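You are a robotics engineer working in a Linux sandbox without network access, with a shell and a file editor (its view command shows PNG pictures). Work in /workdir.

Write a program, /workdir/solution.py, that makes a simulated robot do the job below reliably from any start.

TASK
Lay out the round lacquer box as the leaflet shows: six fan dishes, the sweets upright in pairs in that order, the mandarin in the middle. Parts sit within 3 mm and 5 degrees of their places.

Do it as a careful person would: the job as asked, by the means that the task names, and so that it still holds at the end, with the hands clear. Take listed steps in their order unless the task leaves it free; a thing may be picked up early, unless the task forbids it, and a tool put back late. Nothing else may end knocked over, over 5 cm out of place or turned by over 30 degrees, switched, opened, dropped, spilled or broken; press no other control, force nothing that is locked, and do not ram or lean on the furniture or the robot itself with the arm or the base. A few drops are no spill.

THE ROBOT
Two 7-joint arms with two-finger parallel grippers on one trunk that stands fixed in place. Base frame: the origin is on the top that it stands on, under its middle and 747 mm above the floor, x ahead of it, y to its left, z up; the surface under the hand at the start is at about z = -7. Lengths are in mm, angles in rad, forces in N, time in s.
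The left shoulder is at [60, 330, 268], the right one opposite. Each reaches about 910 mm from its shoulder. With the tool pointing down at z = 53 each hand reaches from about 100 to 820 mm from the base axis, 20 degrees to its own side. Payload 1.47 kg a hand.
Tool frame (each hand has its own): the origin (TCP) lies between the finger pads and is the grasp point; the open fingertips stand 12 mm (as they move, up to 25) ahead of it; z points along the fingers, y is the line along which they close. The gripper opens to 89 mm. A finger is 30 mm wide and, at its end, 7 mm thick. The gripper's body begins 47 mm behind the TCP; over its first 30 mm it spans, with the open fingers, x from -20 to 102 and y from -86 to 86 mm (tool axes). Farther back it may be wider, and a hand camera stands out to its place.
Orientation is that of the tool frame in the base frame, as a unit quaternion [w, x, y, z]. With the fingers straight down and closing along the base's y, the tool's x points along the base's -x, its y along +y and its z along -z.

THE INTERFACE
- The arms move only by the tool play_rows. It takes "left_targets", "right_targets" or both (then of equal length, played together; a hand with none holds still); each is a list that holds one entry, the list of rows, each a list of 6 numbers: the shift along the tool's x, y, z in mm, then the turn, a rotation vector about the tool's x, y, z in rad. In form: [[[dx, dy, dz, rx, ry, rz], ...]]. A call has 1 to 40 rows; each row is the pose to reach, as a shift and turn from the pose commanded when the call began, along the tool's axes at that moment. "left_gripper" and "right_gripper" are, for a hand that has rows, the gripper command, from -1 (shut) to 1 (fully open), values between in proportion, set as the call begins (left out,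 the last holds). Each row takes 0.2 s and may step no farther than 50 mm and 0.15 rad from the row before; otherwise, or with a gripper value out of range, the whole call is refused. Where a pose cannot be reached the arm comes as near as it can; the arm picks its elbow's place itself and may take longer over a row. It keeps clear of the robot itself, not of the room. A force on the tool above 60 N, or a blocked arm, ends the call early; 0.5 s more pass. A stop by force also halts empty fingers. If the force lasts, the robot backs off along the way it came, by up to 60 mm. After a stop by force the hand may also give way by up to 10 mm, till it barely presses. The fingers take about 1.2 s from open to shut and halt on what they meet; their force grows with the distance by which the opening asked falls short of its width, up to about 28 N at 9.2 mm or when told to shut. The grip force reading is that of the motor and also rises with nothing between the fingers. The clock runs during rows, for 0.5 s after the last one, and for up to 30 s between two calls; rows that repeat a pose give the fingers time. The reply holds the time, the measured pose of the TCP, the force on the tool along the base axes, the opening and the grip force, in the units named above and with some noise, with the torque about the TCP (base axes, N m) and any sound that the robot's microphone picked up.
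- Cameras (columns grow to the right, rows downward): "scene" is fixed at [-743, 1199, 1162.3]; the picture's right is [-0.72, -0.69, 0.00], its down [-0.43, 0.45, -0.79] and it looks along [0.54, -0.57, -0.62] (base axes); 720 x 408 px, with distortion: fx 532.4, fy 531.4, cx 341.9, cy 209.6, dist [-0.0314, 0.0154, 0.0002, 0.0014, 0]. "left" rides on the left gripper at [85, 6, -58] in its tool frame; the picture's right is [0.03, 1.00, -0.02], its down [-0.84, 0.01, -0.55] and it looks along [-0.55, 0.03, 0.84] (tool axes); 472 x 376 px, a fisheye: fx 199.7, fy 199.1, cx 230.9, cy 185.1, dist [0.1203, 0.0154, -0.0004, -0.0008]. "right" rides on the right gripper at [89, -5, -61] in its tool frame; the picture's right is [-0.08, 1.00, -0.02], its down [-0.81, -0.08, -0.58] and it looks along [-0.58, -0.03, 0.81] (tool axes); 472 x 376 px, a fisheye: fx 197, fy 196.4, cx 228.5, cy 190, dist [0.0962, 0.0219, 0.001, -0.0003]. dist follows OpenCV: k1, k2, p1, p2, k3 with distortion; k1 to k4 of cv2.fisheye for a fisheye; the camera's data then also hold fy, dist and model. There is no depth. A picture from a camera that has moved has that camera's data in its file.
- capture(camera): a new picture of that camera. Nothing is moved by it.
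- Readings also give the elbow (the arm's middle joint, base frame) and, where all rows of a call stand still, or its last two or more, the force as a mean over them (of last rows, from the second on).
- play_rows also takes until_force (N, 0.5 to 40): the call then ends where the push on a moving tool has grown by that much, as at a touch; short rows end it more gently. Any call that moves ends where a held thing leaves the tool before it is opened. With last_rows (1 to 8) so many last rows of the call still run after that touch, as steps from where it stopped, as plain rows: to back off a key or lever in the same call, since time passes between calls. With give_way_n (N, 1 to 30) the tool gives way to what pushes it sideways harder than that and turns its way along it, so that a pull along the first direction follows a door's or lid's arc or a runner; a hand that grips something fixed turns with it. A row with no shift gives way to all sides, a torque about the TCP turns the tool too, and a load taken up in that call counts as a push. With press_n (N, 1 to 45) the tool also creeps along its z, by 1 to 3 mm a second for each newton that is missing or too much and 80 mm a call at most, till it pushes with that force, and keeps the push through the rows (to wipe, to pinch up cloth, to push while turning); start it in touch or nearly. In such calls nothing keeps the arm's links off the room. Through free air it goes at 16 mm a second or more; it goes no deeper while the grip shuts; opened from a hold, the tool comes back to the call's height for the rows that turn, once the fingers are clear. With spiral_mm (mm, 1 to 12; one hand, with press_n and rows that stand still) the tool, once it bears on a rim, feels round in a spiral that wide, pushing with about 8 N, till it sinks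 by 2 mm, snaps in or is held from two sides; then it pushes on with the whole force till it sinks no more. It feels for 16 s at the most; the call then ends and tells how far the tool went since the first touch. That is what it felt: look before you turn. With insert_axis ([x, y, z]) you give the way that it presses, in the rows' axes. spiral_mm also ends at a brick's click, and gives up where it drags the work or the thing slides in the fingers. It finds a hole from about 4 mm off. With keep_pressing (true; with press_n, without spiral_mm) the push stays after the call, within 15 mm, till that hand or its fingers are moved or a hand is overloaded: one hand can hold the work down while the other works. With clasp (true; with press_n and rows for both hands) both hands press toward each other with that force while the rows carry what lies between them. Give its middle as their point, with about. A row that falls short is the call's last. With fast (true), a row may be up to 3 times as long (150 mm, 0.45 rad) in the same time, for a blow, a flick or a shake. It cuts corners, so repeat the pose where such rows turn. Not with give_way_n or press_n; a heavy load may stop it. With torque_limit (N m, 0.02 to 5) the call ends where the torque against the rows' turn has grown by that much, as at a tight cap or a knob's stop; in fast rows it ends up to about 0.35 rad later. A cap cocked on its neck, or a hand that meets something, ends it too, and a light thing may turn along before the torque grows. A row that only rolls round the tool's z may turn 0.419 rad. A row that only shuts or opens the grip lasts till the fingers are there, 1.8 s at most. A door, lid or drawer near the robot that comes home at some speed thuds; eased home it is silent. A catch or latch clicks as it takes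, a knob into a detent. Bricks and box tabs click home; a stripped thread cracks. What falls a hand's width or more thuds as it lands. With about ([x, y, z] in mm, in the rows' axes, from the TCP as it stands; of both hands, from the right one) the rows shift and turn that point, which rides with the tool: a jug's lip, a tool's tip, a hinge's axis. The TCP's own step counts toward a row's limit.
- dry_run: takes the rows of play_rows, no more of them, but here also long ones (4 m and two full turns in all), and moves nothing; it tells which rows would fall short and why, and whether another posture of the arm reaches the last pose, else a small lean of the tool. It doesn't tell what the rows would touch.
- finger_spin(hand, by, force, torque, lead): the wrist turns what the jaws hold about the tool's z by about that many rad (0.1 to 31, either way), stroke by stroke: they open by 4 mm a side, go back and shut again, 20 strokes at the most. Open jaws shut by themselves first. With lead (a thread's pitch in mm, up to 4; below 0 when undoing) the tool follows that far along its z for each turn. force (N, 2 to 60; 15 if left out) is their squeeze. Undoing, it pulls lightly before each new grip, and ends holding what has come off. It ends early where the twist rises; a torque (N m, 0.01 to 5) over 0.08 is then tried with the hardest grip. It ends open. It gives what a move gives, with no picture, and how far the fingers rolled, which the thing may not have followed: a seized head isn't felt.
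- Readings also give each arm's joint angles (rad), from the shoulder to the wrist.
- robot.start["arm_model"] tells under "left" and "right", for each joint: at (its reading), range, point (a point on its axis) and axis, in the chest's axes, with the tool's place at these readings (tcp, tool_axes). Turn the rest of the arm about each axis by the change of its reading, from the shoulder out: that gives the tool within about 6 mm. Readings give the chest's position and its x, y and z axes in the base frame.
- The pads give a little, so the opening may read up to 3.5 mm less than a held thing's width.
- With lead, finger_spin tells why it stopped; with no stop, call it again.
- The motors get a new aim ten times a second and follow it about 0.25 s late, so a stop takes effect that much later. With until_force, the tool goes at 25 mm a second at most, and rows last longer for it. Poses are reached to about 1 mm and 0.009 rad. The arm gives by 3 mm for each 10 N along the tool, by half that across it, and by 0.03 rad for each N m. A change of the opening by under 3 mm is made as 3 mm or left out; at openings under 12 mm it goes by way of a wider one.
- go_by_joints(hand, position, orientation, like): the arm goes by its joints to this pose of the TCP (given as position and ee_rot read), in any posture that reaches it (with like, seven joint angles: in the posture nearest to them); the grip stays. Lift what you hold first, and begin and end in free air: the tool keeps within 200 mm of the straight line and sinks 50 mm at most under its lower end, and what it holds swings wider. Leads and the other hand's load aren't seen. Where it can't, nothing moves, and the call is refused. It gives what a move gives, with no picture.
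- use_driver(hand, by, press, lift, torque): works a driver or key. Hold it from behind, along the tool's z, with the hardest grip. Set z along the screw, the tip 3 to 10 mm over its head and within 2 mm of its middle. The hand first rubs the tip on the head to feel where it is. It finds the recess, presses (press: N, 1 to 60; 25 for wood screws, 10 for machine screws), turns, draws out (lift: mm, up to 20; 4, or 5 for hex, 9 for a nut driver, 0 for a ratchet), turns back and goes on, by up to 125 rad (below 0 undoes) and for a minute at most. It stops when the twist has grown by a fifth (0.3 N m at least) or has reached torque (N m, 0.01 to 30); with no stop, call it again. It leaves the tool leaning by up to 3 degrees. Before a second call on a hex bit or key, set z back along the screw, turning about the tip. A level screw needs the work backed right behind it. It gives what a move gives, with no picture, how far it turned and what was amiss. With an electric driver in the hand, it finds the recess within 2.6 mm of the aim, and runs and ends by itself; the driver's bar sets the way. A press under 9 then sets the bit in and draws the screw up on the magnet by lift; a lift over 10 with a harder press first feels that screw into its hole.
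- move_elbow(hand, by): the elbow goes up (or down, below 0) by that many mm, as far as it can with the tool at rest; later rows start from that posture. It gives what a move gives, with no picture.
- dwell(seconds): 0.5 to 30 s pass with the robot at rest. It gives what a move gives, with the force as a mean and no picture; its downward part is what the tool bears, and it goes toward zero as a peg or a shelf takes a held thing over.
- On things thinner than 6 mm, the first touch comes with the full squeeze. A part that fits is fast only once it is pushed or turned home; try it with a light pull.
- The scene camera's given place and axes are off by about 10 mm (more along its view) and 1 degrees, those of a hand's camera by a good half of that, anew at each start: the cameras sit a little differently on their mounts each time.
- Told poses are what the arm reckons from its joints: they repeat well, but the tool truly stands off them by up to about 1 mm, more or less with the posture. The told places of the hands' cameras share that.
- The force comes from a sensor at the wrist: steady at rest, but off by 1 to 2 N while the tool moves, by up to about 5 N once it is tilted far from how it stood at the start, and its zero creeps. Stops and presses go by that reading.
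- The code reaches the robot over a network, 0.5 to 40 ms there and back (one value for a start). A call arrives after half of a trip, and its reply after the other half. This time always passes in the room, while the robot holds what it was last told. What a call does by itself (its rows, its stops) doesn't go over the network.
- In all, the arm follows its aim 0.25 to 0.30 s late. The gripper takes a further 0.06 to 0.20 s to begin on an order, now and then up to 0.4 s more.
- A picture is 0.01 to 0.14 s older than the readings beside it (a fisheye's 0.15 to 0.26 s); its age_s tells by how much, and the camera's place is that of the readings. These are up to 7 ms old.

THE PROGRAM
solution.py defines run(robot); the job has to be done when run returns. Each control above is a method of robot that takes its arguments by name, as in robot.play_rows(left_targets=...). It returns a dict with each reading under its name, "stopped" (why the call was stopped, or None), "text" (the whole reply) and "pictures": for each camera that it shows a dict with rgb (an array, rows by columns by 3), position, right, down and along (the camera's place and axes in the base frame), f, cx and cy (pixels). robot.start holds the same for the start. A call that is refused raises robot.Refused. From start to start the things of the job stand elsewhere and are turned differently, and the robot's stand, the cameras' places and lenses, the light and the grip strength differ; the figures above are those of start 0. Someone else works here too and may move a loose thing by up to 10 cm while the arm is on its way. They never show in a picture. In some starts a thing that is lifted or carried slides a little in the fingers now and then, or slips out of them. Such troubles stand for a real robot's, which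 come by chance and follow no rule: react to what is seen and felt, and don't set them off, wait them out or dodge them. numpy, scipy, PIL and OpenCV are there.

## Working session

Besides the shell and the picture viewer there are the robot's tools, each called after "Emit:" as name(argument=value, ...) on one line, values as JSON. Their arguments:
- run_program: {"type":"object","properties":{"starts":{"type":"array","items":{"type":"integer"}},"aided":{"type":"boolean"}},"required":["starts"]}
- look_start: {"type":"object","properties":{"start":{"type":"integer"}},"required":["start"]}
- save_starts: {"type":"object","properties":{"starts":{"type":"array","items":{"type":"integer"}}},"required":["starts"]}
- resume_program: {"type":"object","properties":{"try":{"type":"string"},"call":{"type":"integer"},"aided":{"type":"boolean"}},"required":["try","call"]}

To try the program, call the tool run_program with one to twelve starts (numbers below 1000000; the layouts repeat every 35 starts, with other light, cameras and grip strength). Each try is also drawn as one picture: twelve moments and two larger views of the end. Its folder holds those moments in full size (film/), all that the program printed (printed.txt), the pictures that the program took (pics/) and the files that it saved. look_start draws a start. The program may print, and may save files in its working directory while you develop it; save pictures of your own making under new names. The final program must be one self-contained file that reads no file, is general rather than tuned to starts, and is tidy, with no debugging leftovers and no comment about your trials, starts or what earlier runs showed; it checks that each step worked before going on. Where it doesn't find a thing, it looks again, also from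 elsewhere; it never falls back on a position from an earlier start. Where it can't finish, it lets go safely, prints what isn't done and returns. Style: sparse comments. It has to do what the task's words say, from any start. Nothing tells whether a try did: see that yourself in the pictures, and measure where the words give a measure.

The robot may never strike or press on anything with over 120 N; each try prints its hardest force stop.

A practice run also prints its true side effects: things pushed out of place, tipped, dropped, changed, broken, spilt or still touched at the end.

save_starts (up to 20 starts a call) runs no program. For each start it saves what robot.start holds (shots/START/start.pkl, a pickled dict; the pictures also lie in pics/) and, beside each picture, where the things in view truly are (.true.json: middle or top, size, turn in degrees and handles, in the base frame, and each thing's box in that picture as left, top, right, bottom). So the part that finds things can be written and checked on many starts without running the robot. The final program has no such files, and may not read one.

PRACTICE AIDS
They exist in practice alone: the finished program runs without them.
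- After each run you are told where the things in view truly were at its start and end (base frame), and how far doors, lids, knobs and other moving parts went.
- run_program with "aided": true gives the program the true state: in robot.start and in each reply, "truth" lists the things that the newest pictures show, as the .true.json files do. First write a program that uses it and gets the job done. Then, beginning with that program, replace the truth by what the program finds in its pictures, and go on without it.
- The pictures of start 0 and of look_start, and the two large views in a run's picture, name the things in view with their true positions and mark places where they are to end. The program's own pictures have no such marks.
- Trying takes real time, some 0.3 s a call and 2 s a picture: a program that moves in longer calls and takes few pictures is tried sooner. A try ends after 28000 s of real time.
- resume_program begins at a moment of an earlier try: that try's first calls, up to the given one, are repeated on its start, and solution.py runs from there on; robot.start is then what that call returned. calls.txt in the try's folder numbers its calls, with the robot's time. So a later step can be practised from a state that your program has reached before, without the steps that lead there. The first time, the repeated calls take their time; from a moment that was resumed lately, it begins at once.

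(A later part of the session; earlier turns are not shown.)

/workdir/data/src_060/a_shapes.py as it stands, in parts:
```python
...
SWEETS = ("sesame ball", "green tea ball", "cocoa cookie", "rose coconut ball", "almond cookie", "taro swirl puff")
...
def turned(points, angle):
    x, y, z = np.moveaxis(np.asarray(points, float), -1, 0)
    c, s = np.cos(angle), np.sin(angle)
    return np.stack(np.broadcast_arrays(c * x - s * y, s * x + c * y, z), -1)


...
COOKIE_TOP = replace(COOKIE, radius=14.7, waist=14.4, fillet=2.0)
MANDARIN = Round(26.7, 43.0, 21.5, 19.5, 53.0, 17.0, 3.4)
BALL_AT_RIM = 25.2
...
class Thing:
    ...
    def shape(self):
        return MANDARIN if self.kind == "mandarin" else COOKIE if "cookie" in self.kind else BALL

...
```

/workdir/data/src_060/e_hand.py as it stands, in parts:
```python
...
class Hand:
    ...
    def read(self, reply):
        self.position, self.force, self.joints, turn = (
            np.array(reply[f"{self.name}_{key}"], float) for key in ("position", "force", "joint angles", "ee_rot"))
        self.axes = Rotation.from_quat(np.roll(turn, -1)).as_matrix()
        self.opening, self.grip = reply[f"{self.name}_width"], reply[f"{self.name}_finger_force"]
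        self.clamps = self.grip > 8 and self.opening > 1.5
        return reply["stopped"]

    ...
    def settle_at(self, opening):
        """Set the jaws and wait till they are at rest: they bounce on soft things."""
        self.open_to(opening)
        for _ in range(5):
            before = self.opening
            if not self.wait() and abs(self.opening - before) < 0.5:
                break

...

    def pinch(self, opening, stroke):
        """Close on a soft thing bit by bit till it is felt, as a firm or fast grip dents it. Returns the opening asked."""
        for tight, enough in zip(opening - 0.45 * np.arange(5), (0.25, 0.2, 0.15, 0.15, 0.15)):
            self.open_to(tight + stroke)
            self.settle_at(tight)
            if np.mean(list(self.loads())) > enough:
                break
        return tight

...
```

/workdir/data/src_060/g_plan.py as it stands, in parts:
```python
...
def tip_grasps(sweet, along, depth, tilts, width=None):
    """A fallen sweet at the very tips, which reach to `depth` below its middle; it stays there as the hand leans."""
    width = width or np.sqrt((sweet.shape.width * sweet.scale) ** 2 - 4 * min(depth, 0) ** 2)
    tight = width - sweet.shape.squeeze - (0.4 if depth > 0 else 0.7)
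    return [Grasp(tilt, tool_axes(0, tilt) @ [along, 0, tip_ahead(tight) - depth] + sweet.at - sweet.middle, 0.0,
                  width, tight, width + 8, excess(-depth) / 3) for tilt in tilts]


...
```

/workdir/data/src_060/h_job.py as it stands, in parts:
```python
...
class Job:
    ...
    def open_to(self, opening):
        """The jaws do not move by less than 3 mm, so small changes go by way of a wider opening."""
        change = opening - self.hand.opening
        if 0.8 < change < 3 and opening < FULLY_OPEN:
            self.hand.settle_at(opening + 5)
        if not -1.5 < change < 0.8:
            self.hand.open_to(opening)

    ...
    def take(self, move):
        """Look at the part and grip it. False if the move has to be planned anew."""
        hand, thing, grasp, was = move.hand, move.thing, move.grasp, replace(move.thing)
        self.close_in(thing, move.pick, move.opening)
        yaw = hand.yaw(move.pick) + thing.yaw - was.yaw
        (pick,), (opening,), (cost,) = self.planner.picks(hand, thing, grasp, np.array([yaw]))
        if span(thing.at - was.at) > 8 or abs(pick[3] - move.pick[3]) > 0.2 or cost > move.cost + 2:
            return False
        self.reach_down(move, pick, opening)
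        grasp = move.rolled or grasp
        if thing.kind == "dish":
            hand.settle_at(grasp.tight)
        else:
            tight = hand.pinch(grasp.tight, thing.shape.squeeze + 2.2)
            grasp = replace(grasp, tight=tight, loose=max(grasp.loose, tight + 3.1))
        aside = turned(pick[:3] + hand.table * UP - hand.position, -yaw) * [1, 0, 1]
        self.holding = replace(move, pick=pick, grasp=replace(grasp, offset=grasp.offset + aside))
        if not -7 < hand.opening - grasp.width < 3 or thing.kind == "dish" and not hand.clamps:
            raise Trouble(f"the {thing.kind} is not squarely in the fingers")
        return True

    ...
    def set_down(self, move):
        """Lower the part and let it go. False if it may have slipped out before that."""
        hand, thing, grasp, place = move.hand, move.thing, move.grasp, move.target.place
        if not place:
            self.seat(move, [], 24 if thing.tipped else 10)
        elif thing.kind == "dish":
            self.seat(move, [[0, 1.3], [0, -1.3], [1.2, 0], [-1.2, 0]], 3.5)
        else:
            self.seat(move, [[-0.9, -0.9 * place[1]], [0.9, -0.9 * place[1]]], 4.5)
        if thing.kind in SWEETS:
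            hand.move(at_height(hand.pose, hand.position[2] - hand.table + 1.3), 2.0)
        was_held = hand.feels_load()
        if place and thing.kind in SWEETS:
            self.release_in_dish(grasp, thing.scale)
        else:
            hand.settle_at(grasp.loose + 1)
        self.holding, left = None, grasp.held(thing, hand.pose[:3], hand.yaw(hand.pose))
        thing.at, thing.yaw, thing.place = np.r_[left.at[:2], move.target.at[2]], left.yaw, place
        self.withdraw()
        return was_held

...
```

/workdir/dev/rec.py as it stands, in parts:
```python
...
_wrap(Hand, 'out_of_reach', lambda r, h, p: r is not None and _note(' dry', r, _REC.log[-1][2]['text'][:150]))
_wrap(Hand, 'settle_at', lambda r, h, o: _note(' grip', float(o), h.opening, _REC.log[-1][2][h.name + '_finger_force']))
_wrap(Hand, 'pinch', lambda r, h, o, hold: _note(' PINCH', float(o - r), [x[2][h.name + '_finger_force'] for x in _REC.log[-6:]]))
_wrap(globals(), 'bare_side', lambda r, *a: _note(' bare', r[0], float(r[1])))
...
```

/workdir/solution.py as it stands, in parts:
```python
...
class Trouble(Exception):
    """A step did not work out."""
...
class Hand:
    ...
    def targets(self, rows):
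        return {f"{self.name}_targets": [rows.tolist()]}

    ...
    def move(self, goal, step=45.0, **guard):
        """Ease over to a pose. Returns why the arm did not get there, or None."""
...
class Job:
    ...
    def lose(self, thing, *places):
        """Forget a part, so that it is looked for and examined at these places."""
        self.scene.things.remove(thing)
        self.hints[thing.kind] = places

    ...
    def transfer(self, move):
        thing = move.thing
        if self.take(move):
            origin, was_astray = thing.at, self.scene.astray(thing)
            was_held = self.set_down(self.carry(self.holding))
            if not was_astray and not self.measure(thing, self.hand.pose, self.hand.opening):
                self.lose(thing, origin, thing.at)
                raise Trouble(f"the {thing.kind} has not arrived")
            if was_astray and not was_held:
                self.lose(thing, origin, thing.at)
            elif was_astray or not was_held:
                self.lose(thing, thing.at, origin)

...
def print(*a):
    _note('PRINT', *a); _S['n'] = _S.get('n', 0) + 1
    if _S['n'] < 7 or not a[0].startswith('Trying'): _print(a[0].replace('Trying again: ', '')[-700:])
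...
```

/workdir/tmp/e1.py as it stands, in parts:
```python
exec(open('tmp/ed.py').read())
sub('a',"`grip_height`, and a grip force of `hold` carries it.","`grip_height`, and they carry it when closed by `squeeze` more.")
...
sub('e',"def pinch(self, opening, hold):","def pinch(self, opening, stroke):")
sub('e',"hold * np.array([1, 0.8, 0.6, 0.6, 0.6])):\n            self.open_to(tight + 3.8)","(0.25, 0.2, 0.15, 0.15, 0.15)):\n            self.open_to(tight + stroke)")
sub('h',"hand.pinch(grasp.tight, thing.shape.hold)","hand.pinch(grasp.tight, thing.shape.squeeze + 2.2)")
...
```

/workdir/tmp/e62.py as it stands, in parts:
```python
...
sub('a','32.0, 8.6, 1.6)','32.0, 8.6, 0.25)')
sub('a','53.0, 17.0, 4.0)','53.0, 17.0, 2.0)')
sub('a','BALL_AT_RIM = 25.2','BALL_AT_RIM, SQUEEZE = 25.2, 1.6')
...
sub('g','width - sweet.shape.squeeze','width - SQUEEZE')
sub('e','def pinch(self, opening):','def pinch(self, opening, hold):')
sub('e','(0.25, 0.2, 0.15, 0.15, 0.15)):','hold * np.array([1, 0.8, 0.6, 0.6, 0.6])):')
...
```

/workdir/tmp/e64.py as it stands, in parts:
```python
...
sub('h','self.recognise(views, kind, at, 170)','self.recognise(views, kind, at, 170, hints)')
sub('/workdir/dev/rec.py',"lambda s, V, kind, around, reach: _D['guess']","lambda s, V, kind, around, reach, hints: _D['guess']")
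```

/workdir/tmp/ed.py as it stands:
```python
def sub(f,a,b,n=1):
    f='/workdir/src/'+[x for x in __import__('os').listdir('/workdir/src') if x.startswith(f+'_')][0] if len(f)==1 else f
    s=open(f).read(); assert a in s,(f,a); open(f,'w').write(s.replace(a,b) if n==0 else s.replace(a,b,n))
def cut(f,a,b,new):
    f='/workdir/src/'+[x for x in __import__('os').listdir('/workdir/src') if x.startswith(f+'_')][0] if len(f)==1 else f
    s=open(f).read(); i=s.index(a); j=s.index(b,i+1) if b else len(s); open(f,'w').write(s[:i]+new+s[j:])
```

```bash
cd /workdir && cat > tmp/e2.py <<'E'
exec(open('tmp/ed.py').read())
sub('a',"53.0, 17.0, 3.4)","53.0, 17.0, 4.0)")
sub('g',"tight = width - sweet.shape.squeeze - (0.4 if depth > 0 else 0.7)","tight = width - max(sweet.shape.squeeze, 2.0 if depth > 0 else 2.3)")
sub('e',"def pinch(self, opening, stroke):","def pinch(self, opening):")
sub('e',"self.open_to(tight + stroke)","self.open_to(tight + 3.8)")
cut('h','''        if thing.kind == "dish":
            hand.settle_at(grasp.tight)''','        aside = turned(pick','''        if thing.kind in SWEETS:
            tight = hand.pinch(grasp.tight)
            grasp = replace(grasp, tight=tight, loose=max(grasp.loose, tight + 3.1))
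        else:
            hand.settle_at(grasp.tight)
''')
sub('dev/rec.py',"lambda r, h, o, hold:","lambda r, h, o:")
E
python tmp/e2.py; sed -n 275,297p src/h_job.py; W=140 ./nt 060_start216 1216 1420 | grep -vE "track (dish|sesam|green|cocoa|rose|almon|taro)|box True" | cut -c1-150
```

```text
    def take(self, move):
        """Look at the part and grip it. False if the move has to be planned anew."""
        hand, thing, grasp, was = move.hand, move.thing, move.grasp, replace(move.thing)
        self.close_in(thing, move.pick, move.opening)
        yaw = hand.yaw(move.pick) + thing.yaw - was.yaw
        (pick,), (opening,), (cost,) = self.planner.picks(hand, thing, grasp, np.array([yaw]))
        if span(thing.at - was.at) > 8 or abs(pick[3] - move.pick[3]) > 0.2 or cost > move.cost + 2:
            return False
        self.reach_down(move, pick, opening)
        grasp = move.rolled or grasp
        if thing.kind in SWEETS:
            tight = hand.pinch(grasp.tight)
            grasp = replace(grasp, tight=tight, loose=max(grasp.loose, tight + 3.1))
        else:
            hand.settle_at(grasp.tight)
        aside = turned(pick[:3] + hand.table * UP - hand.position, -yaw) * [1, 0, 1]
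        self.holding = replace(move, pick=pick, grasp=replace(grasp, offset=grasp.offset + aside))
        if not -7 < hand.opening - grasp.width < 3 or thing.kind == "dish" and not hand.clamps:
            raise Trouble(f"the {thing.kind} is not squarely in the fingers")
        return True

    def carry(self, move):
        """Bring the part over its target. Returns the move as it now has to end."""
1216/p177 PLAN manda right 0.42 [321.9 -471.5 39.1 1.4 0.] () [307.8 -42. 44.7 0.7 0.] [0. 0. -39.1] 63.96
1220/p178 track manda True 1.00 0.60 1.38 
1223/p178 grip 68.96 68.80 0.10
1225/p178 lower 0.20 [-0.4 0.2 0.3] None
1229/p178 grip 46.56 47.20 0.50
1234/p178 PINCH 0.00 [0.5, 0.3, 0.3, 0.2, 0.1, 0.2]
1238/p179 held None
1239/p179 lower 0.09 [-0.8 0.2 0.6] None
1240/p179 lower 0.29 [0. 0. 0.7] None
1247/p179 grip 58.96 58.80 0.10
1252/p180 track manda False 0.46 
1255/p181 track manda False 0.32 
1255/p181 MISS manda () False [0.2 -0.] 
1255/p181 PRINT Trying again: the mandarin has not arrived
1265/p183 GUESS manda [322.3 -472.1 -0.] ['[322.9 -473. -0.]0.97', '[322.9 -473. -0.]0.97']
1280/p188 CONFIRM manda True [322.7 -473.1 -0.] None lean0 s0.68 1.32 true None
1281/p188 PLAN manda right 0.39 [322.7 -473.1 39.1 1.5 0.] () [307.5 -42.4 45.1 1.8 0.] [0. 0. -39.1] 63.96
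1285/p189 track manda True 0.88 0.53 0.77 
1287/p189 lower -0.01 [-0.1 0. 1.] None
1290/p189 grip 46.56 47.20 0.20
1295/p189 PINCH 0.00 [0.2, 0.7, 0.5, 0.5, 0.1, 0.6]
1299/p190 held None
1300/p190 lower 0.05 [-0.2 0. 0.8] None
1301/p190 lower 0.15 [0. 0.1 0.8] None
1308/p190 grip 58.96 58.80 0.10
1313/p191 track manda False 0.36 
1316/p192 track manda False 0.29 
1316/p192 MISS manda () False [0.1 -0.1] 
1316/p192 PRINT Trying again: the mandarin has not arrived
1326/p194 GUESS manda [322.9 -472.4 -0.] ['[322.8 -472.9 -0.]0.97', '[322.8 -472.9 -0.]0.97']
1341/p199 CONFIRM manda False [322.8 -472.6 -3.1] None lean116 s0.68 2.99 true None
1347/p201 GUESS manda [307.7 -42.6 -1.7] []
1355/p203 GUESS manda [323.6 -295.5 0.] ['[323.3 -469.8 -0.]0.72', '[323.4 -469.6 -0.]0.71', '[341.8 -160.6 -0.]0.71']
1370/p208 CONFIRM manda False [322.5 -472.7 -3.1] None lean180 s0.63 7.43 true None
1385/p213 CONFIRM manda False [343. -163.6 5.7] None lean77 s0.28 7.43 true None
1412/p225 detect dish (array([307.9, -42.5, -1.6]), 650) unseen m []
1412/p225 detect mandarin (array([307.9, -42.5, -1.6]), 650) unseen ['m1.00[321.9 -473.8 -0.]']
1412/p225 track manda True 1.00 0.38 0.53 
1414/p225 PLAN manda right 0.40 [321.8 -474. 39.1 3.5 0.] () [307.9 -42.5 45.1 3.3 0.] [0. 0. -39.1] 63.96
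1418/p226 track manda True 0.93 1.02 1.08 
1420/p226 lower 0.00 [-0.3 -0.1 0.9] None
```

```bash
cd /workdir && grep -n "def misgiving" -A12 src/g_plan.py; grep -n "failed" src/*.py | cut -c1-170; grep -n "def end_near" -A4 src/g_plan.py
```

```text
169:    def misgiving(hand, poses, failed, breadth=1.0):
170-        """A cost for poses like those that have already failed."""
171-        return sum(weight * np.exp(-(((poses - pose) / [20, 20, 60, 0.3, 0.1] / breadth) ** 2).sum(-1))
172-                   for other, pose, weight in failed if other is hand)
173-
174-    def route(self, hand, start, goal, opening, level, load=None, without=None):
175-        """Waypoints to a goal, at least as high as `level`, turning where there is room to."""
176-        a, b = hand.to_polar(start), hand.to_polar(goal)
177-        routes = []
178-        for lift in (0, 35, 80, 160, 230):
179-            up, over = (at_height(end, max(end[2], min(level + lift, HIGH))) for end in (a, b))
180-            routes.append([up, up, over, over])
181-            for share in (0.0, 0.5, 1.0):
src/g_plan.py:155:        self.failed = []
src/g_plan.py:169:    def misgiving(hand, poses, failed, breadth=1.0):
src/g_plan.py:170:        """A cost for poses like those that have already failed."""
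src/g_plan.py:172:                   for other, pose, weight in failed if other is hand)
src/g_plan.py:237:                + self.risk(hand, poses, openings[0], bodies) + self.misgiving(hand, poses, self.failed))
src/g_plan.py:258:        return poses, cost + self.risk(hand, poses, grasp.loose, bodies) + self.misgiving(hand, poses, self.failed)
src/g_plan.py:278:                         + self.misgiving(hand, starts, self.failed) + hand.effort(hand.pose, starts) / 40)
src/g_plan.py:315:                cost += (self.risk(hand, way, opening) + self.misgiving(hand, way, self.failed))[1:].max()
src/g_plan.py:393:        tries = sum(span(pose[:3] - thing.at) < 45 for _, pose, _ in self.failed)
src/h_job.py:254:                planner.failed += refused
src/h_job.py:257:        planner.failed, planner.cramp_limit = planner.failed + refused if refused else [], CRAMPED
src/h_job.py:459:            self.planner.failed.append((move.hand, move.end_near(move.hand.pose), 3.0))
src/h_job.py:467:            self.planner.failed.append((move.hand, move.pick, 1.5))
41:    def end_near(self, pose):
42-        return min(self.pick, self.put, key=lambda end: span(end - pose))
43-
44-
45-def tilt_cost(tilt):
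```

```bash
cd /workdir && cat > tmp/e3.py <<'E'
exec(open('tmp/ed.py').read())
sub('h','''                self.lose(thing, origin, thing.at)
                raise Trouble(f"the {thing.kind} has not arrived")''','''                self.lose(thing, origin, thing.at)
                self.planner.failed.append((move.hand, move.pick, 1.0))
                raise Trouble(f"the {thing.kind} has not arrived")''')
E
python tmp/e3.py; ./mk final; python -m pyflakes solution.py 2>&1 | head; sed -n 1,40p solution.py; grep -n "#" solution.py; grep -nE "open\(|pickle|truth|import os" solution.py; awk 'length>135' solution.py | wc -l; python - <<'E'
import ast,re
s=open('/workdir/solution.py').read(); t=ast.parse(s)
names=[n.name for n in ast.walk(t) if isinstance(n,(ast.FunctionDef,ast.ClassDef))]+[x.id for n in t.body if isinstance(n,ast.Assign) for x in ast.walk(n.targets[0]) if isinstance(x,ast.Name)]
print('unused',[n for n in names if len(re.findall(r'\b'+n+r'\b',s))<2])
E
```

```text
2316 solution.py
python3.13: No module named pyflakes
"""Lay out the lacquer box: six fan dishes, the sweets in pairs, the mandarin in the middle.

Lengths are in mm. Heights count from the table top, which each hand finds by touch.
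A pose is (x, y, z, roll, tilt): roll is the tool's yaw against the line from the arm's base,
tilt leans the tool about the line on which the fingers close, camera side up.
"""
import re
from contextlib import suppress
from dataclasses import dataclass, field, replace
from functools import cached_property
from itertools import product

import cv2
import numpy as np
from scipy import ndimage, optimize
from scipy.spatial.transform import Rotation

# Sizes for a box of radius 120; they are all scaled by the box as measured.
BOX_RADIUS, BOX_FLOOR, BOX_HEIGHT, DIVIDER_HEIGHT = 120.0, 8.0, 19.0, 16.0
RING_BEAD, RIM_BEAD, BEAD_HEIGHT = 47.7, 117.8, 19.7
DISH_INNER, DISH_OUTER, DISH_SIDE, DISH_WALL = 52.8, 111.5, 2.6, 3.8
DISH_MIDDLE, DISH_HEIGHT, DISH_FLOOR = 82.15, 22.3, 4.0
TRAY_FLOOR, TRAY_HEIGHT, TRAY_WALL = 4.2, 13.0, 5.0

# A finger is a flat plate with a rib on its back that begins a little above the tip.
PLATE_HALF, PLATE_THICK, RIB_HALF, RIB_THICK, RIB_START = 15.0, 7.2, 7.5, 13.8, 8.2

# From the leaflet: one pair to a dish, anticlockwise from the dish on the right.
SWEETS = ("sesame ball", "green tea ball", "cocoa cookie", "rose coconut ball", "almond cookie", "taro swirl puff")
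PAIR_RADIUS, PAIR_ANGLE = 85.3, np.radians(13)
PLACES = {"dish": [(cell,) for cell in range(6)],
          **{kind: [(cell, -1), (cell, 1)] for cell, kind in enumerate(SWEETS)},
          "mandarin": [()]}

# Against white: log(red / green), log(blue / green), log(green), and how far each may stray.
COLOURS = {
    "sesame ball": ((0.20, -0.72, -0.25), (0.08, 0.22, 0.35)),
    "green tea ball": ((-0.25, -0.58, -0.27), (0.08, 0.22, 0.35)),
    "cocoa cookie": ((0.55, -0.68, -1.25), (0.11, 0.35, 0.40)),
    "rose coconut ball": ((0.41, 0.16, -0.39), (0.10, 0.11, 0.35)),
18:# Sizes for a box of radius 120; they are all scaled by the box as measured.
25:# A finger is a flat plate with a rib on its back that begins a little above the tip.
28:# From the leaflet: one pair to a dish, anticlockwise from the dish on the right.
35:# Against white: log(red / green), log(blue / green), log(green), and how far each may stray.
47:# The step in colour across an outline is at least this; it tells the mandarin from the leaflet's pictures.
50:# The brightness of a cookie's cracked top varies by more percent than this, that of its underside by less.
1810:    # Looking
2001:    # Moving things
4
unused []
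```

```bash
cd /workdir && cp -r src data/src_061 && md5sum solution.py
```

```text
736e44ef0cd4c28b9d1aed52404a1e20  solution.py
```

Emit:
run_program(starts=[1012,1013,1014,1015,1016,1017,1018,1019,1020,1021,1022,1023])

```text
start 1012: the program ran to its end; ended at 1730 s after 1150 calls; force stops 0; side effects: none; picture: runs/061_start1012/film.png
truly, at the start (base frame, mm): round lacquer box middle [336.0, -72.0, -1.0], turned -110.0 degrees; fan dish middle [191.0, 301.0, 0.0], turned 124.0 degrees; fan dish middle [304.0, 125.0, 0.0], turned -52.0 degrees; fan dish middle [363.0, 269.0, 0.0], turned -96.0 degrees; fan dish middle [526.0, 248.0, 0.0], turned 39.0 degrees; fan dish middle [443.0, 285.0, 0.0], turned -92.0 degrees; sesame ball middle [295.0, -412.0, 7.0], turned 135.0 degrees; sesame ball middle [305.0, -287.0, 7.0], turned -27.0 degrees; green tea ball middle [407.0, -461.0, 7.0], turned -46.0 degrees; green tea ball middle [307.0, -352.0, 7.0], turned 118.0 degrees; cocoa cookie middle [264.0, -309.0, 2.0], turned 163.0 degrees; cocoa cookie middle [347.0, -441.0, 2.0], turned -156.0 degrees; rose coconut ball middle [243.0, -364.0, 7.0], turned -137.0 degrees; rose coconut ball middle [426.0, -406.0, 7.0], turned -12.0 degrees; almond cookie middle [395.0, -327.0, 2.0], turned 136.0 degrees; almond cookie middle [351.0, -304.0, 2.0], turned 10.0 degrees
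truly, at the end (base frame, mm): round lacquer box middle [336.0, -72.0, -1.0], turned -110.0 degrees; fan dish middle [288.0, -15.0, 8.0], turned 40.0 degrees; fan dish middle [310.0, -142.0, 8.0], turned 160.0 degrees; fan dish middle [361.0, -3.0, 8.0], turned -19.0 degrees; fan dish middle [384.0, -128.0, 8.0], turned -139.0 degrees; fan dish middle [263.0, -85.0, 8.0], turned 100.0 degrees; fan dish middle [408.0, -59.0, 8.0], turned -78.0 degrees; sesame ball middle [325.0, -151.0, 14.0], turned -156.0 degrees; sesame ball middle [293.0, -139.0, 14.0], turned -52.0 degrees; green tea ball middle [373.0, -143.0, 14.0], turned 140.0 degrees; cocoa cookie middle [408.0, -42.0, 9.0], turned 156.0 degrees; cocoa cookie middle [415.0, -76.0, 9.0], turned -113.0 degrees; rose coconut ball middle [345.0, 7.0, 14.0], turned -26.0 degrees; rose coconut ball middle [378.0, -6.0, 14.0], turned -52.0 degrees; almond cookie middle [272.0, -24.0, 9.0], turned 121.0 degrees; almond cookie middle [300.0, -1.0, 9.0], turned 69.0 degrees
Trying again: the dish does not go into its place
Trying again: the arm fell short

start 1013: the program ran to its end; ended at 1576 s after 1057 calls; force stops 0; side effects: none; picture: runs/061_start1013/film.png
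truly, at the start (base frame, mm): round lacquer box middle [311.0, -32.0, 9.0], turned -81.0 degrees; fan dish middle [216.0, 247.0, 10.0], turned 71.0 degrees; fan dish middle [133.0, -63.0, 10.0], turned -112.0 degrees; fan dish middle [336.0, 296.0, 10.0], turned -88.0 degrees; fan dish middle [430.0, 173.0, 10.0], turned 77.0 degrees; fan dish middle [565.0, 333.0, 10.0], turned 149.0 degrees; sesame ball middle [351.0, -202.0, 17.0], turned 40.0 degrees; sesame ball middle [292.0, -228.0, 17.0], turned 135.0 degrees; green tea ball middle [156.0, -201.0, 17.0], turned 68.0 degrees; green tea ball middle [278.0, -334.0, 17.0], turned -32.0 degrees; cocoa cookie middle [238.0, -314.0, 12.0], turned -48.0 degrees; cocoa cookie middle [150.0, -280.0, 12.0], turned -2.0 degrees; rose coconut ball middle [290.0, -291.0, 17.0], turned -121.0 degrees; rose coconut ball middle [341.0, -352.0, 17.0], turned 152.0 degrees; almond cookie middle [184.0, -322.0, 12.0], turned 116.0 degrees; almond cookie middle [245.0, -270.0, 12.0], turned 91.0 degrees
truly, at the end (base frame, mm): round lacquer box middle [311.0, -32.0, 9.0], turned -81.0 degrees; fan dish middle [234.0, -3.0, 18.0], turned 70.0 degrees; fan dish middle [298.0, 49.0, 18.0], turned 8.0 degrees; fan dish middle [386.0, -60.0, 18.0], turned -111.0 degrees; fan dish middle [375.0, 19.0, 18.0], turned -51.0 degrees; fan dish middle [247.0, -82.0, 18.0], turned 129.0 degrees; fan dish middle [324.0, -112.0, 18.0], turned -171.0 degrees; sesame ball middle [343.0, -113.0, 25.0], turned 56.0 degrees; sesame ball middle [305.0, -118.0, 25.0], turned 116.0 degrees; green tea ball middle [398.0, -43.0, 25.0], turned 36.0 degrees; green tea ball middle [383.0, -80.0, 25.0], turned 84.0 degrees; cocoa cookie middle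 [390.0, 7.0, 20.0], turned 9.0 degrees; cocoa cookie middle [365.0, 36.0, 20.0], turned -59.0 degrees; rose coconut ball middle [278.0, 50.0, 25.0], turned -97.0 degrees; rose coconut ball middle [316.0, 55.0, 25.0], turned -132.0 degrees; almond cookie middle [224.0, -18.0, 20.0], turned 138.0 degrees

start 1014: the program ran to its end; ended at 1448 s after 941 calls; force stops 0; side effects: none; picture: runs/061_start1014/film.png
truly, at the start (base frame, mm): round lacquer box middle [342.0, -468.0, 1.0], turned -85.0 degrees; fan dish middle [176.0, -251.0, 2.0], turned 3.0 degrees; fan dish middle [164.0, -111.0, 2.0], turned -109.0 degrees; fan dish middle [315.0, -252.0, 2.0], turned -80.0 degrees; fan dish middle [302.0, -90.0, 2.0], turned -74.0 degrees; fan dish middle [414.0, -255.0, 2.0], turned -90.0 degrees; fan dish middle [491.0, -101.0, 2.0], turned 164.0 degrees; sesame ball middle [327.0, -798.0, 9.0], turned -69.0 degrees; sesame ball middle [391.0, -670.0, 9.0], turned -163.0 degrees; green tea ball middle [189.0, -662.0, 9.0], turned -99.0 degrees; green tea ball middle [174.0, -791.0, 9.0], turned 46.0 degrees; cocoa cookie middle [325.0, -728.0, 4.0], turned -11.0 degrees; cocoa cookie middle [331.0, -670.0, 4.0], turned 127.0 degrees; rose coconut ball middle [381.0, -826.0, 9.0], turned -9.0 degrees; rose coconut ball middle [243.0, -784.0, 9.0], turned 140.0 degrees; almond cookie middle [209.0, -734.0, 4.0], turned 91.0 degrees
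truly, at the end (base frame, mm): round lacquer box middle [342.0, -468.0, 1.0], turned -85.0 degrees; fan dish middle [275.0, -517.0, 11.0], turned 125.0 degrees; fan dish middle [350.0, -551.0, 11.0], turned -174.0 degrees; fan dish middle [410.0, -420.0, 11.0], turned -55.0 degrees; fan dish middle [335.0, -386.0, 11.0], turned 5.0 degrees; fan dish middle [417.0, -503.0, 11.0], turned -114.0 degrees; fan dish middle [266.0, -434.0, 11.0], turned 66.0 degrees; sesame ball middle [370.0, -554.0, 18.0], turned -29.0 degrees; sesame ball middle [330.0, -556.0, 18.0], turned 175.0 degrees; green tea ball middle [412.0, -522.0, 18.0], turned -53.0 degrees; green tea ball middle [428.0, -487.0, 18.0], turned -26.0 degrees; cocoa cookie middle [425.0, -434.0, 12.0], turned 27.0 degrees; cocoa cookie middle [401.0, -402.0, 12.0], turned -178.0 degrees; rose coconut ball middle [314.0, -383.0, 18.0], turned -92.0 degrees; rose coconut ball middle [354.0, -380.0, 18.0], turned 148.0 degrees; almond cookie middle [271.0, -415.0, 12.0], turned 152.0 degrees
Trying again: the dish is not squarely in the fingers

start 1015: the program ran to its end; ended at 1520 s after 971 calls; force stops 0; side effects: none; picture: runs/061_start1015/film.png
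truly, at the start (base frame, mm): round lacquer box middle [345.0, 169.0, 4.0], turned -86.0 degrees; fan dish middle [201.0, 371.0, 5.0], turned 47.0 degrees; fan dish middle [167.0, 509.0, 5.0], turned -104.0 degrees; fan dish middle [321.0, 399.0, 5.0], turned -73.0 degrees; fan dish middle [307.0, 550.0, 5.0], turned -100.0 degrees; fan dish middle [436.0, 427.0, 5.0], turned -96.0 degrees; fan dish middle [550.0, 570.0, 5.0], turned -18.0 degrees; sesame ball middle [300.0, -17.0, 12.0], turned -140.0 degrees; sesame ball middle [110.0, -96.0, 12.0], turned 158.0 degrees; green tea ball middle [146.0, -31.0, 12.0], turned 80.0 degrees; green tea ball middle [192.0, -21.0, 12.0], turned -65.0 degrees; cocoa cookie middle [132.0, -139.0, 7.0], turned -103.0 degrees; cocoa cookie middle [251.0, -41.0, 7.0], turned 94.0 degrees; rose coconut ball middle [293.0, -165.0, 12.0], turned 4.0 degrees; rose coconut ball middle [325.0, -93.0, 12.0], turned -21.0 degrees; almond cookie middle [244.0, -151.0, 7.0], turned -132.0 degrees
truly, at the end (base frame, mm): round lacquer box middle [345.0, 169.0, 4.0], turned -86.0 degrees; fan dish middle [275.0, 123.0, 14.0], turned 124.0 degrees; fan dish middle [269.0, 206.0, 14.0], turned 64.0 degrees; fan dish middle [414.0, 216.0, 14.0], turned -55.0 degrees; fan dish middle [420.0, 132.0, 14.0], turned -117.0 degrees; fan dish middle [352.0, 85.0, 14.0], turned -176.0 degrees; fan dish middle [338.0, 252.0, 14.0], turned 4.0 degrees; sesame ball middle [371.0, 83.0, 21.0], turned -160.0 degrees; sesame ball middle [332.0, 80.0, 21.0], turned 135.0 degrees; green tea ball middle [415.0, 113.0, 21.0], turned 117.0 degrees; green tea ball middle [432.0, 149.0, 21.0], turned -14.0 degrees; cocoa cookie middle [406.0, 234.0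, 15.0], turned 169.0 degrees; cocoa cookie middle [428.0, 202.0, 15.0], turned 47.0 degrees; rose coconut ball middle [317.0, 254.0, 21.0], turned -41.0 degrees; rose coconut ball middle [357.0, 258.0, 21.0], turned 39.0 degrees; almond cookie middle [274.0, 225.0, 15.0], turned -125.0 degrees

start 1016: the program ran to its end; ended at 1432 s after 878 calls; force stops 0; side effects: none; picture: runs/061_start1016/film.png
truly, at the start (base frame, mm): round lacquer box middle [287.0, -109.0, 7.0], turned -91.0 degrees; fan dish middle [140.0, 151.0, 8.0], turned 140.0 degrees; fan dish middle [201.0, 342.0, 8.0], turned -119.0 degrees; fan dish middle [321.0, 169.0, 8.0], turned -80.0 degrees; fan dish middle [327.0, 291.0, 8.0], turned -179.0 degrees; fan dish middle [427.0, 169.0, 8.0], turned -81.0 degrees; fan dish middle [575.0, 186.0, 8.0], turned 92.0 degrees; sesame ball middle [250.0, -357.0, 15.0], turned 77.0 degrees; sesame ball middle [366.0, -379.0, 15.0], turned 112.0 degrees; green tea ball middle [148.0, -422.0, 15.0], turned -80.0 degrees; green tea ball middle [298.0, -328.0, 15.0], turned 157.0 degrees; cocoa cookie middle [365.0, -321.0, 10.0], turned -64.0 degrees; cocoa cookie middle [231.0, -310.0, 10.0], turned -56.0 degrees; rose coconut ball middle [316.0, -369.0, 15.0], turned -43.0 degrees; rose coconut ball middle [171.0, -363.0, 15.0], turned 175.0 degrees; almond cookie middle [182.0, -305.0, 10.0], turned -169.0 degrees
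truly, at the end (base frame, mm): round lacquer box middle [287.0, -109.0, 7.0], turned -91.0 degrees; fan dish middle [214.0, -148.0, 17.0], turned 118.0 degrees; fan dish middle [289.0, -25.0, 17.0], turned 0.0 degrees; fan dish middle [362.0, -70.0, 17.0], turned -61.0 degrees; fan dish middle [360.0, -152.0, 17.0], turned -121.0 degrees; fan dish middle [285.0, -194.0, 17.0], turned 179.0 degrees; fan dish middle [214.0, -65.0, 17.0], turned 59.0 degrees; sesame ball middle [265.0, -196.0, 24.0], turned 155.0 degrees; sesame ball middle [304.0, -197.0, 24.0], turned 145.0 degrees; green tea ball middle [352.0, -172.0, 24.0], turned 52.0 degrees; green tea ball middle [374.0, -138.0, 24.0], turned 123.0 degrees; cocoa cookie middle [355.0, -51.0, 18.0], turned -22.0 degrees; cocoa cookie middle [374.0, -86.0, 18.0], turned -1.0 degrees; rose coconut ball middle [309.0, -22.0, 24.0], turned 25.0 degrees; rose coconut ball middle [270.0, -20.0, 24.0], turned -139.0 degrees; almond cookie middle [223.0, -46.0, 18.0], turned -92.0 degrees

start 1017: the program ran to its end; ended at 1438 s after 930 calls; force stops 0; side effects: none; picture: runs/061_start1017/film.png
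truly, at the start (base frame, mm): round lacquer box middle [323.0, -45.0, 8.0], turned 167.0 degrees; fan dish middle [130.0, 130.0, 9.0], turned -49.0 degrees; fan dish middle [212.0, 312.0, 9.0], turned -126.0 degrees; fan dish middle [301.0, 186.0, 9.0], turned -85.0 degrees; fan dish middle [346.0, 313.0, 9.0], turned -66.0 degrees; fan dish middle [437.0, 166.0, 9.0], turned -81.0 degrees; fan dish middle [452.0, 305.0, 9.0], turned -102.0 degrees; sesame ball middle [340.0, -343.0, 15.0], turned 69.0 degrees; sesame ball middle [393.0, -296.0, 15.0], turned 69.0 degrees; green tea ball middle [289.0, -333.0, 15.0], turned -120.0 degrees; green tea ball middle [358.0, -399.0, 15.0], turned -163.0 degrees; cocoa cookie middle [267.0, -283.0, 11.0], turned -110.0 degrees; cocoa cookie middle [425.0, -360.0, 11.0], turned -75.0 degrees; rose coconut ball middle [223.0, -264.0, 15.0], turned -23.0 degrees; rose coconut ball middle [196.0, -400.0, 15.0], turned -35.0 degrees; almond cookie middle [237.0, -353.0, 11.0], turned 64.0 degrees
truly, at the end (base frame, mm): round lacquer box middle [324.0, -46.0, 8.0], turned 167.0 degrees; fan dish middle [251.0, -30.0, 17.0], turned 78.0 degrees; fan dish middle [274.0, -101.0, 17.0], turned 138.0 degrees; fan dish middle [397.0, -61.0, 17.0], turned -102.0 degrees; fan dish middle [374.0, 9.0, 17.0], turned -42.0 degrees; fan dish middle [302.0, 26.0, 17.0], turned 17.0 degrees; fan dish middle [347.0, -117.0, 17.0], turned -162.0 degrees; sesame ball middle [331.0, -124.0, 23.0], turned 115.0 degrees; sesame ball middle [364.0, -114.0, 23.0], turned -3.0 degrees; green tea ball middle [404.0, -45.0, 23.0], turned -58.0 degrees; green tea ball middle [396.0, -79.0, 23.0], turned -154.0 degrees; cocoa cookie middle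 [364.0, 25.0, 18.0], turned -86.0 degrees; cocoa cookie middle [390.0, 0.0, 18.0], turned -144.0 degrees; rose coconut ball middle [317.0, 34.0, 23.0], turned 178.0 degrees; rose coconut ball middle [283.0, 24.0, 23.0], turned 155.0 degrees; almond cookie middle [252.0, -12.0, 18.0], turned 43.0 degrees

start 1018: the program ran to its end; ended at 1626 s after 1050 calls; force stops 0; side effects: none; picture: runs/061_start1018/film.png
truly, at the start (base frame, mm): round lacquer box middle [293.0, -293.0, 8.0], turned -96.0 degrees; fan dish middle [219.0, -77.0, 10.0], turned 107.0 degrees; fan dish middle [185.0, 82.0, 10.0], turned 154.0 degrees; fan dish middle [65.0, -151.0, 10.0], turned 116.0 degrees; fan dish middle [314.0, 95.0, 10.0], turned -86.0 degrees; fan dish middle [347.0, -44.0, 10.0], turned -104.0 degrees; fan dish middle [499.0, 119.0, 10.0], turned -92.0 degrees; sesame ball middle [322.0, -540.0, 16.0], turned -81.0 degrees; sesame ball middle [274.0, -633.0, 16.0], turned 7.0 degrees; green tea ball middle [416.0, -478.0, 16.0], turned -2.0 degrees; green tea ball middle [385.0, -550.0, 16.0], turned 6.0 degrees; cocoa cookie middle [254.0, -548.0, 11.0], turned -70.0 degrees; cocoa cookie middle [388.0, -623.0, 11.0], turned 103.0 degrees; rose coconut ball middle [204.0, -563.0, 16.0], turned -144.0 degrees; rose coconut ball middle [287.0, -472.0, 16.0], turned 151.0 degrees; almond cookie middle [206.0, -608.0, 11.0], turned -37.0 degrees
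truly, at the end (base frame, mm): round lacquer box middle [293.0, -293.0, 8.0], turned -96.0 degrees; fan dish middle [285.0, -373.0, 18.0], turned 174.0 degrees; fan dish middle [229.0, -245.0, 18.0], turned 55.0 degrees; fan dish middle [219.0, -325.0, 18.0], turned 114.0 degrees; fan dish middle [302.0, -214.0, 18.0], turned -5.0 degrees; fan dish middle [367.0, -260.0, 18.0], turned -65.0 degrees; fan dish middle [358.0, -340.0, 18.0], turned -126.0 degrees; sesame ball middle [302.0, -378.0, 25.0], turned -111.0 degrees; sesame ball middle [265.0, -374.0, 25.0], turned -43.0 degrees; green tea ball middle [349.0, -357.0, 25.0], turned -27.0 degrees; rose coconut ball middle [284.0, -207.0, 25.0], turned 179.0 degrees; rose coconut ball middle [322.0, -212.0, 25.0], turned 89.0 degrees; almond cookie middle [236.0, -227.0, 20.0], turned -19.0 degrees; almond cookie middle [214.0, -260.0, 20.0], turned -62.0 degrees; taro swirl puff middle [209.0, -310.0, 25.0], turned 99.0 degrees; taro swirl puff middle [223.0, -344.0, 25.0], turned -42.0 degrees

start 1019: the program ran to its end; ended at 1603 s after 1070 calls; force stops 0; side effects: none; picture: runs/061_start1019/film.png
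truly, at the start (base frame, mm): round lacquer box middle [353.0, 191.0, 1.0], turned -86.0 degrees; fan dish middle [119.0, 209.0, 3.0], turned -63.0 degrees; fan dish middle [217.0, 511.0, 3.0], turned -114.0 degrees; fan dish middle [312.0, 419.0, 3.0], turned -82.0 degrees; fan dish middle [316.0, 566.0, 3.0], turned -103.0 degrees; fan dish middle [452.0, 431.0, 3.0], turned 158.0 degrees; fan dish middle [462.0, 536.0, 3.0], turned -106.0 degrees; sesame ball middle [125.0, -68.0, 9.0], turned -82.0 degrees; green tea ball middle [200.0, -162.0, 9.0], turned 57.0 degrees; green tea ball middle [171.0, -115.0, 9.0], turned 178.0 degrees; cocoa cookie middle [302.0, -11.0, 4.0], turned 163.0 degrees; rose coconut ball middle [334.0, -70.0, 9.0], turned 38.0 degrees; rose coconut ball middle [279.0, -142.0, 9.0], turned 98.0 degrees; almond cookie middle [241.0, -24.0, 4.0], turned 0.0 degrees; almond cookie middle [172.0, -49.0, 4.0], turned -158.0 degrees; taro swirl puff middle [319.0, -145.0, 9.0], turned -130.0 degrees
truly, at the end (base frame, mm): round lacquer box middle [353.0, 191.0, 1.0], turned -86.0 degrees; fan dish middle [287.0, 224.0, 10.0], turned 64.0 degrees; fan dish middle [420.0, 159.0, 10.0], turned -116.0 degrees; fan dish middle [414.0, 232.0, 10.0], turned -55.0 degrees; fan dish middle [359.0, 119.0, 10.0], turned -175.0 degrees; fan dish middle [293.0, 149.0, 10.0], turned 125.0 degrees; fan dish middle [347.0, 265.0, 10.0], turned 5.0 degrees; sesame ball middle [342.0, 113.0, 16.0], turned 39.0 degrees; sesame ball middle [377.0, 117.0, 16.0], turned -129.0 degrees; green tea ball middle [415.0, 142.0, 16.0], turned 54.0 degrees; green tea ball middle [431.0, 173.0, 16.0], turned 165.0 degrees; cocoa cookie middle [427.0, 220.0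, 11.0], turned 17.0 degrees; cocoa cookie middle [407.0, 249.0, 11.0], turned 56.0 degrees; rose coconut ball middle [330.0, 266.0, 16.0], turned 27.0 degrees; rose coconut ball middle [365.0, 269.0, 16.0], turned 148.0 degrees; almond cookie middle [276.0, 209.0, 11.0], turned 121.0 degrees
Trying again: the arm fell short

start 1020: the program ran to its end; ended at 1528 s after 988 calls; force stops 0; side effects: none; picture: runs/061_start1020/film.png
truly, at the start (base frame, mm): round lacquer box middle [328.0, -308.0, -1.0], turned -94.0 degrees; fan dish middle [164.0, -119.0, 1.0], turned 17.0 degrees; fan dish middle [169.0, 42.0, 1.0], turned -105.0 degrees; fan dish middle [355.0, -118.0, 1.0], turned -93.0 degrees; fan dish middle [278.0, 12.0, 1.0], turned -94.0 degrees; fan dish middle [446.0, -69.0, 1.0], turned 66.0 degrees; fan dish middle [597.0, 0.0, 1.0], turned 157.0 degrees; sesame ball middle [251.0, -637.0, 7.0], turned -56.0 degrees; sesame ball middle [360.0, -571.0, 7.0], turned -100.0 degrees; green tea ball middle [190.0, -565.0, 7.0], turned -169.0 degrees; green tea ball middle [273.0, -526.0, 7.0], turned 12.0 degrees; cocoa cookie middle [335.0, -538.0, 2.0], turned 179.0 degrees; cocoa cookie middle [156.0, -497.0, 2.0], turned 130.0 degrees; rose coconut ball middle [327.0, -657.0, 7.0], turned 18.0 degrees; rose coconut ball middle [219.0, -614.0, 7.0], turned 105.0 degrees; almond cookie middle [286.0, -576.0, 2.0], turned 43.0 degrees
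truly, at the end (base frame, mm): round lacquer box middle [328.0, -308.0, -1.0], turned -94.0 degrees; fan dish middle [334.0, -235.0, 8.0], turned -4.0 degrees; fan dish middle [266.0, -265.0, 8.0], turned 56.0 degrees; fan dish middle [396.0, -276.0, 8.0], turned -64.0 degrees; fan dish middle [390.0, -350.0, 8.0], turned -124.0 degrees; fan dish middle [323.0, -383.0, 8.0], turned 176.0 degrees; fan dish middle [261.0, -341.0, 8.0], turned 116.0 degrees; sesame ball middle [306.0, -386.0, 14.0], turned -42.0 degrees; sesame ball middle [340.0, -388.0, 14.0], turned -165.0 degrees; green tea ball middle [384.0, -368.0, 14.0], turned -172.0 degrees; green tea ball middle [404.0, -338.0, 14.0], turned 37.0 degrees; cocoa cookie middle [392.0, -259.0, 10.0], turned -134.0 degrees; cocoa cookie middle [406.0, -290.0, 10.0], turned 174.0 degrees; rose coconut ball middle [316.0, -229.0, 14.0], turned -72.0 degrees; rose coconut ball middle [351.0, -232.0, 14.0], turned 180.0 degrees; almond cookie middle [252.0, -280.0, 10.0], turned -67.0 degrees

start 1021: the program ran to its end; ended at 1508 s after 1021 calls; force stops 0; side effects: none; picture: runs/061_start1021/film.png
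truly, at the start (base frame, mm): round lacquer box middle [308.0, -42.0, 6.0], turned -87.0 degrees; fan dish middle [136.0, 105.0, 7.0], turned 104.0 degrees; fan dish middle [232.0, 268.0, 7.0], turned 46.0 degrees; fan dish middle [286.0, 162.0, 7.0], turned -22.0 degrees; fan dish middle [370.0, 315.0, 7.0], turned -84.0 degrees; fan dish middle [424.0, 170.0, 7.0], turned 172.0 degrees; fan dish middle [593.0, 309.0, 7.0], turned 134.0 degrees; sesame ball middle [293.0, -355.0, 13.0], turned -130.0 degrees; sesame ball middle [254.0, -367.0, 13.0], turned -161.0 degrees; green tea ball middle [221.0, -240.0, 13.0], turned -95.0 degrees; green tea ball middle [352.0, -279.0, 13.0], turned -148.0 degrees; cocoa cookie middle [354.0, -339.0, 8.0], turned -25.0 degrees; cocoa cookie middle [417.0, -333.0, 8.0], turned 20.0 degrees; rose coconut ball middle [416.0, -253.0, 13.0], turned -82.0 degrees; rose coconut ball middle [297.0, -231.0, 13.0], turned -154.0 degrees; almond cookie middle [245.0, -327.0, 8.0], turned -118.0 degrees
truly, at the end (base frame, mm): round lacquer box middle [308.0, -42.0, 6.0], turned -87.0 degrees; fan dish middle [245.0, -81.0, 15.0], turned 123.0 degrees; fan dish middle [375.0, -76.0, 15.0], turned -117.0 degrees; fan dish middle [306.0, 33.0, 15.0], turned 2.0 degrees; fan dish middle [371.0, -2.0, 15.0], turned -57.0 degrees; fan dish middle [311.0, -117.0, 15.0], turned -177.0 degrees; fan dish middle [243.0, -7.0, 15.0], turned 62.0 degrees; sesame ball middle [329.0, -120.0, 21.0], turned -123.0 degrees; sesame ball middle [294.0, -121.0, 21.0], turned 92.0 degrees; green tea ball middle [369.0, -93.0, 21.0], turned -139.0 degrees; green tea ball middle [386.0, -63.0, 21.0], turned -103.0 degrees; cocoa cookie middle [364.0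, 14.0, 16.0], turned -88.0 degrees; cocoa cookie middle [384.0, -15.0, 16.0], turned 55.0 degrees; rose coconut ball middle [287.0, 37.0, 21.0], turned -91.0 degrees; rose coconut ball middle [324.0, 38.0, 21.0], turned -158.0 degrees; almond cookie middle [249.0, 10.0, 16.0], turned -46.0 degrees

start 1022: the program ran to its end; ended at 1741 s after 1144 calls; force stops 0; side effects: none; picture: runs/061_start1022/film.png
truly, at the start (base frame, mm): round lacquer box middle [361.0, -30.0, 0.0], turned 180.0 degrees; fan dish middle [154.0, 73.0, 2.0], turned 96.0 degrees; fan dish middle [106.0, 196.0, 2.0], turned -59.0 degrees; fan dish middle [288.0, 186.0, 2.0], turned -99.0 degrees; fan dish middle [588.0, 322.0, 2.0], turned 132.0 degrees; fan dish middle [425.0, 223.0, 2.0], turned -77.0 degrees; fan dish middle [459.0, 418.0, 2.0], turned -169.0 degrees; sesame ball middle [199.0, -307.0, 8.0], turned 123.0 degrees; sesame ball middle [438.0, -291.0, 8.0], turned -102.0 degrees; green tea ball middle [242.0, -346.0, 8.0], turned 19.0 degrees; green tea ball middle [259.0, -301.0, 8.0], turned -134.0 degrees; cocoa cookie middle [295.0, -364.0, 3.0], turned 118.0 degrees; cocoa cookie middle [405.0, -327.0, 3.0], turned -121.0 degrees; rose coconut ball middle [255.0, -242.0, 8.0], turned 160.0 degrees; rose coconut ball middle [215.0, -216.0, 8.0], turned -38.0 degrees; almond cookie middle [366.0, -228.0, 3.0], turned 18.0 degrees
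truly, at the end (base frame, mm): round lacquer box middle [398.0, -66.0, 0.0], turned 180.0 degrees; fan dish middle [320.0, -65.0, 10.0], turned 90.0 degrees; fan dish middle [476.0, -67.0, 10.0], turned -90.0 degrees; fan dish middle [436.0, -133.0, 10.0], turned -150.0 degrees; fan dish middle [358.0, -133.0, 10.0], turned 149.0 degrees; fan dish middle [437.0, 1.0, 10.0], turned -30.0 degrees; fan dish middle [359.0, 1.0, 10.0], turned 30.0 degrees; sesame ball middle [340.0, -127.0, 16.0], turned -152.0 degrees; sesame ball middle [372.0, -145.0, 16.0], turned -40.0 degrees; green tea ball middle [454.0, -128.0, 16.0], turned -24.0 degrees; green tea ball middle [422.0, -146.0, 16.0], turned -169.0 degrees; cocoa cookie middle [480.0, -85.0, 11.0], turned 143.0 degrees; cocoa cookie middle [478.0, -49.0, 11.0], turned -176.0 degrees; rose coconut ball middle [455.0, -6.0, 16.0], turned -101.0 degrees; rose coconut ball middle [423.0, 14.0, 16.0], turned 19.0 degrees; almond cookie middle [373.0, 13.0, 11.0], turned -2.0 degrees
Trying again: the box has been moved
Trying again: the dish does not go into its place
Trying again: stopped in row 4 (left hand): the held thing left the tool; the commanded pose is now the measured one

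start 1023: the program ran to its end; ended at 1310 s after 868 calls; force stops 0; side effects: none; picture: runs/061_start1023/film.png
truly, at the start (base frame, mm): round lacquer box middle [345.0, -173.0, 0.0], turned -104.0 degrees; fan dish middle [141.0, 1.0, 2.0], turned -41.0 degrees; fan dish middle [203.0, 257.0, 2.0], turned 31.0 degrees; fan dish middle [299.0, 24.0, 2.0], turned -162.0 degrees; fan dish middle [330.0, 183.0, 2.0], turned -65.0 degrees; fan dish middle [416.0, 89.0, 2.0], turned -16.0 degrees; fan dish middle [536.0, 142.0, 2.0], turned 172.0 degrees; sesame ball middle [396.0, -346.0, 8.0], turned -159.0 degrees; sesame ball middle [316.0, -377.0, 8.0], turned 149.0 degrees; green tea ball middle [254.0, -440.0, 8.0], turned -112.0 degrees; green tea ball middle [307.0, -503.0, 8.0], turned 34.0 degrees; cocoa cookie middle [318.0, -442.0, 3.0], turned 76.0 degrees; cocoa cookie middle [440.0, -397.0, 3.0], turned -112.0 degrees; rose coconut ball middle [391.0, -418.0, 8.0], turned -56.0 degrees; rose coconut ball middle [414.0, -459.0, 8.0], turned -131.0 degrees; almond cookie middle [360.0, -491.0, 3.0], turned -131.0 degrees
truly, at the end (base frame, mm): round lacquer box middle [345.0, -173.0, 0.0], turned -104.0 degrees; fan dish middle [365.0, -95.0, 10.0], turned -14.0 degrees; fan dish middle [326.0, -251.0, 10.0], turned 166.0 degrees; fan dish middle [404.0, -229.0, 10.0], turned -134.0 degrees; fan dish middle [423.0, -150.0, 10.0], turned -74.0 degrees; fan dish middle [288.0, -117.0, 10.0], turned 46.0 degrees; fan dish middle [268.0, -196.0, 10.0], turned 106.0 degrees; sesame ball middle [344.0, -258.0, 16.0], turned -140.0 degrees; sesame ball middle [307.0, -250.0, 16.0], turned 150.0 degrees; green tea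 ball middle [420.0, -218.0, 16.0], turned -167.0 degrees; green tea ball middle [393.0, -245.0, 16.0], turned -2.0 degrees; cocoa cookie middle [420.0, -132.0, 11.0], turned 97.0 degrees; cocoa cookie middle [431.0, -168.0, 11.0], turned 177.0 degrees; rose coconut ball middle [384.0, -97.0, 16.0], turned -44.0 degrees; rose coconut ball middle [347.0, -87.0, 16.0], turned 169.0 degrees; almond cookie middle [272.0, -129.0, 11.0], turned -150.0 degrees
```

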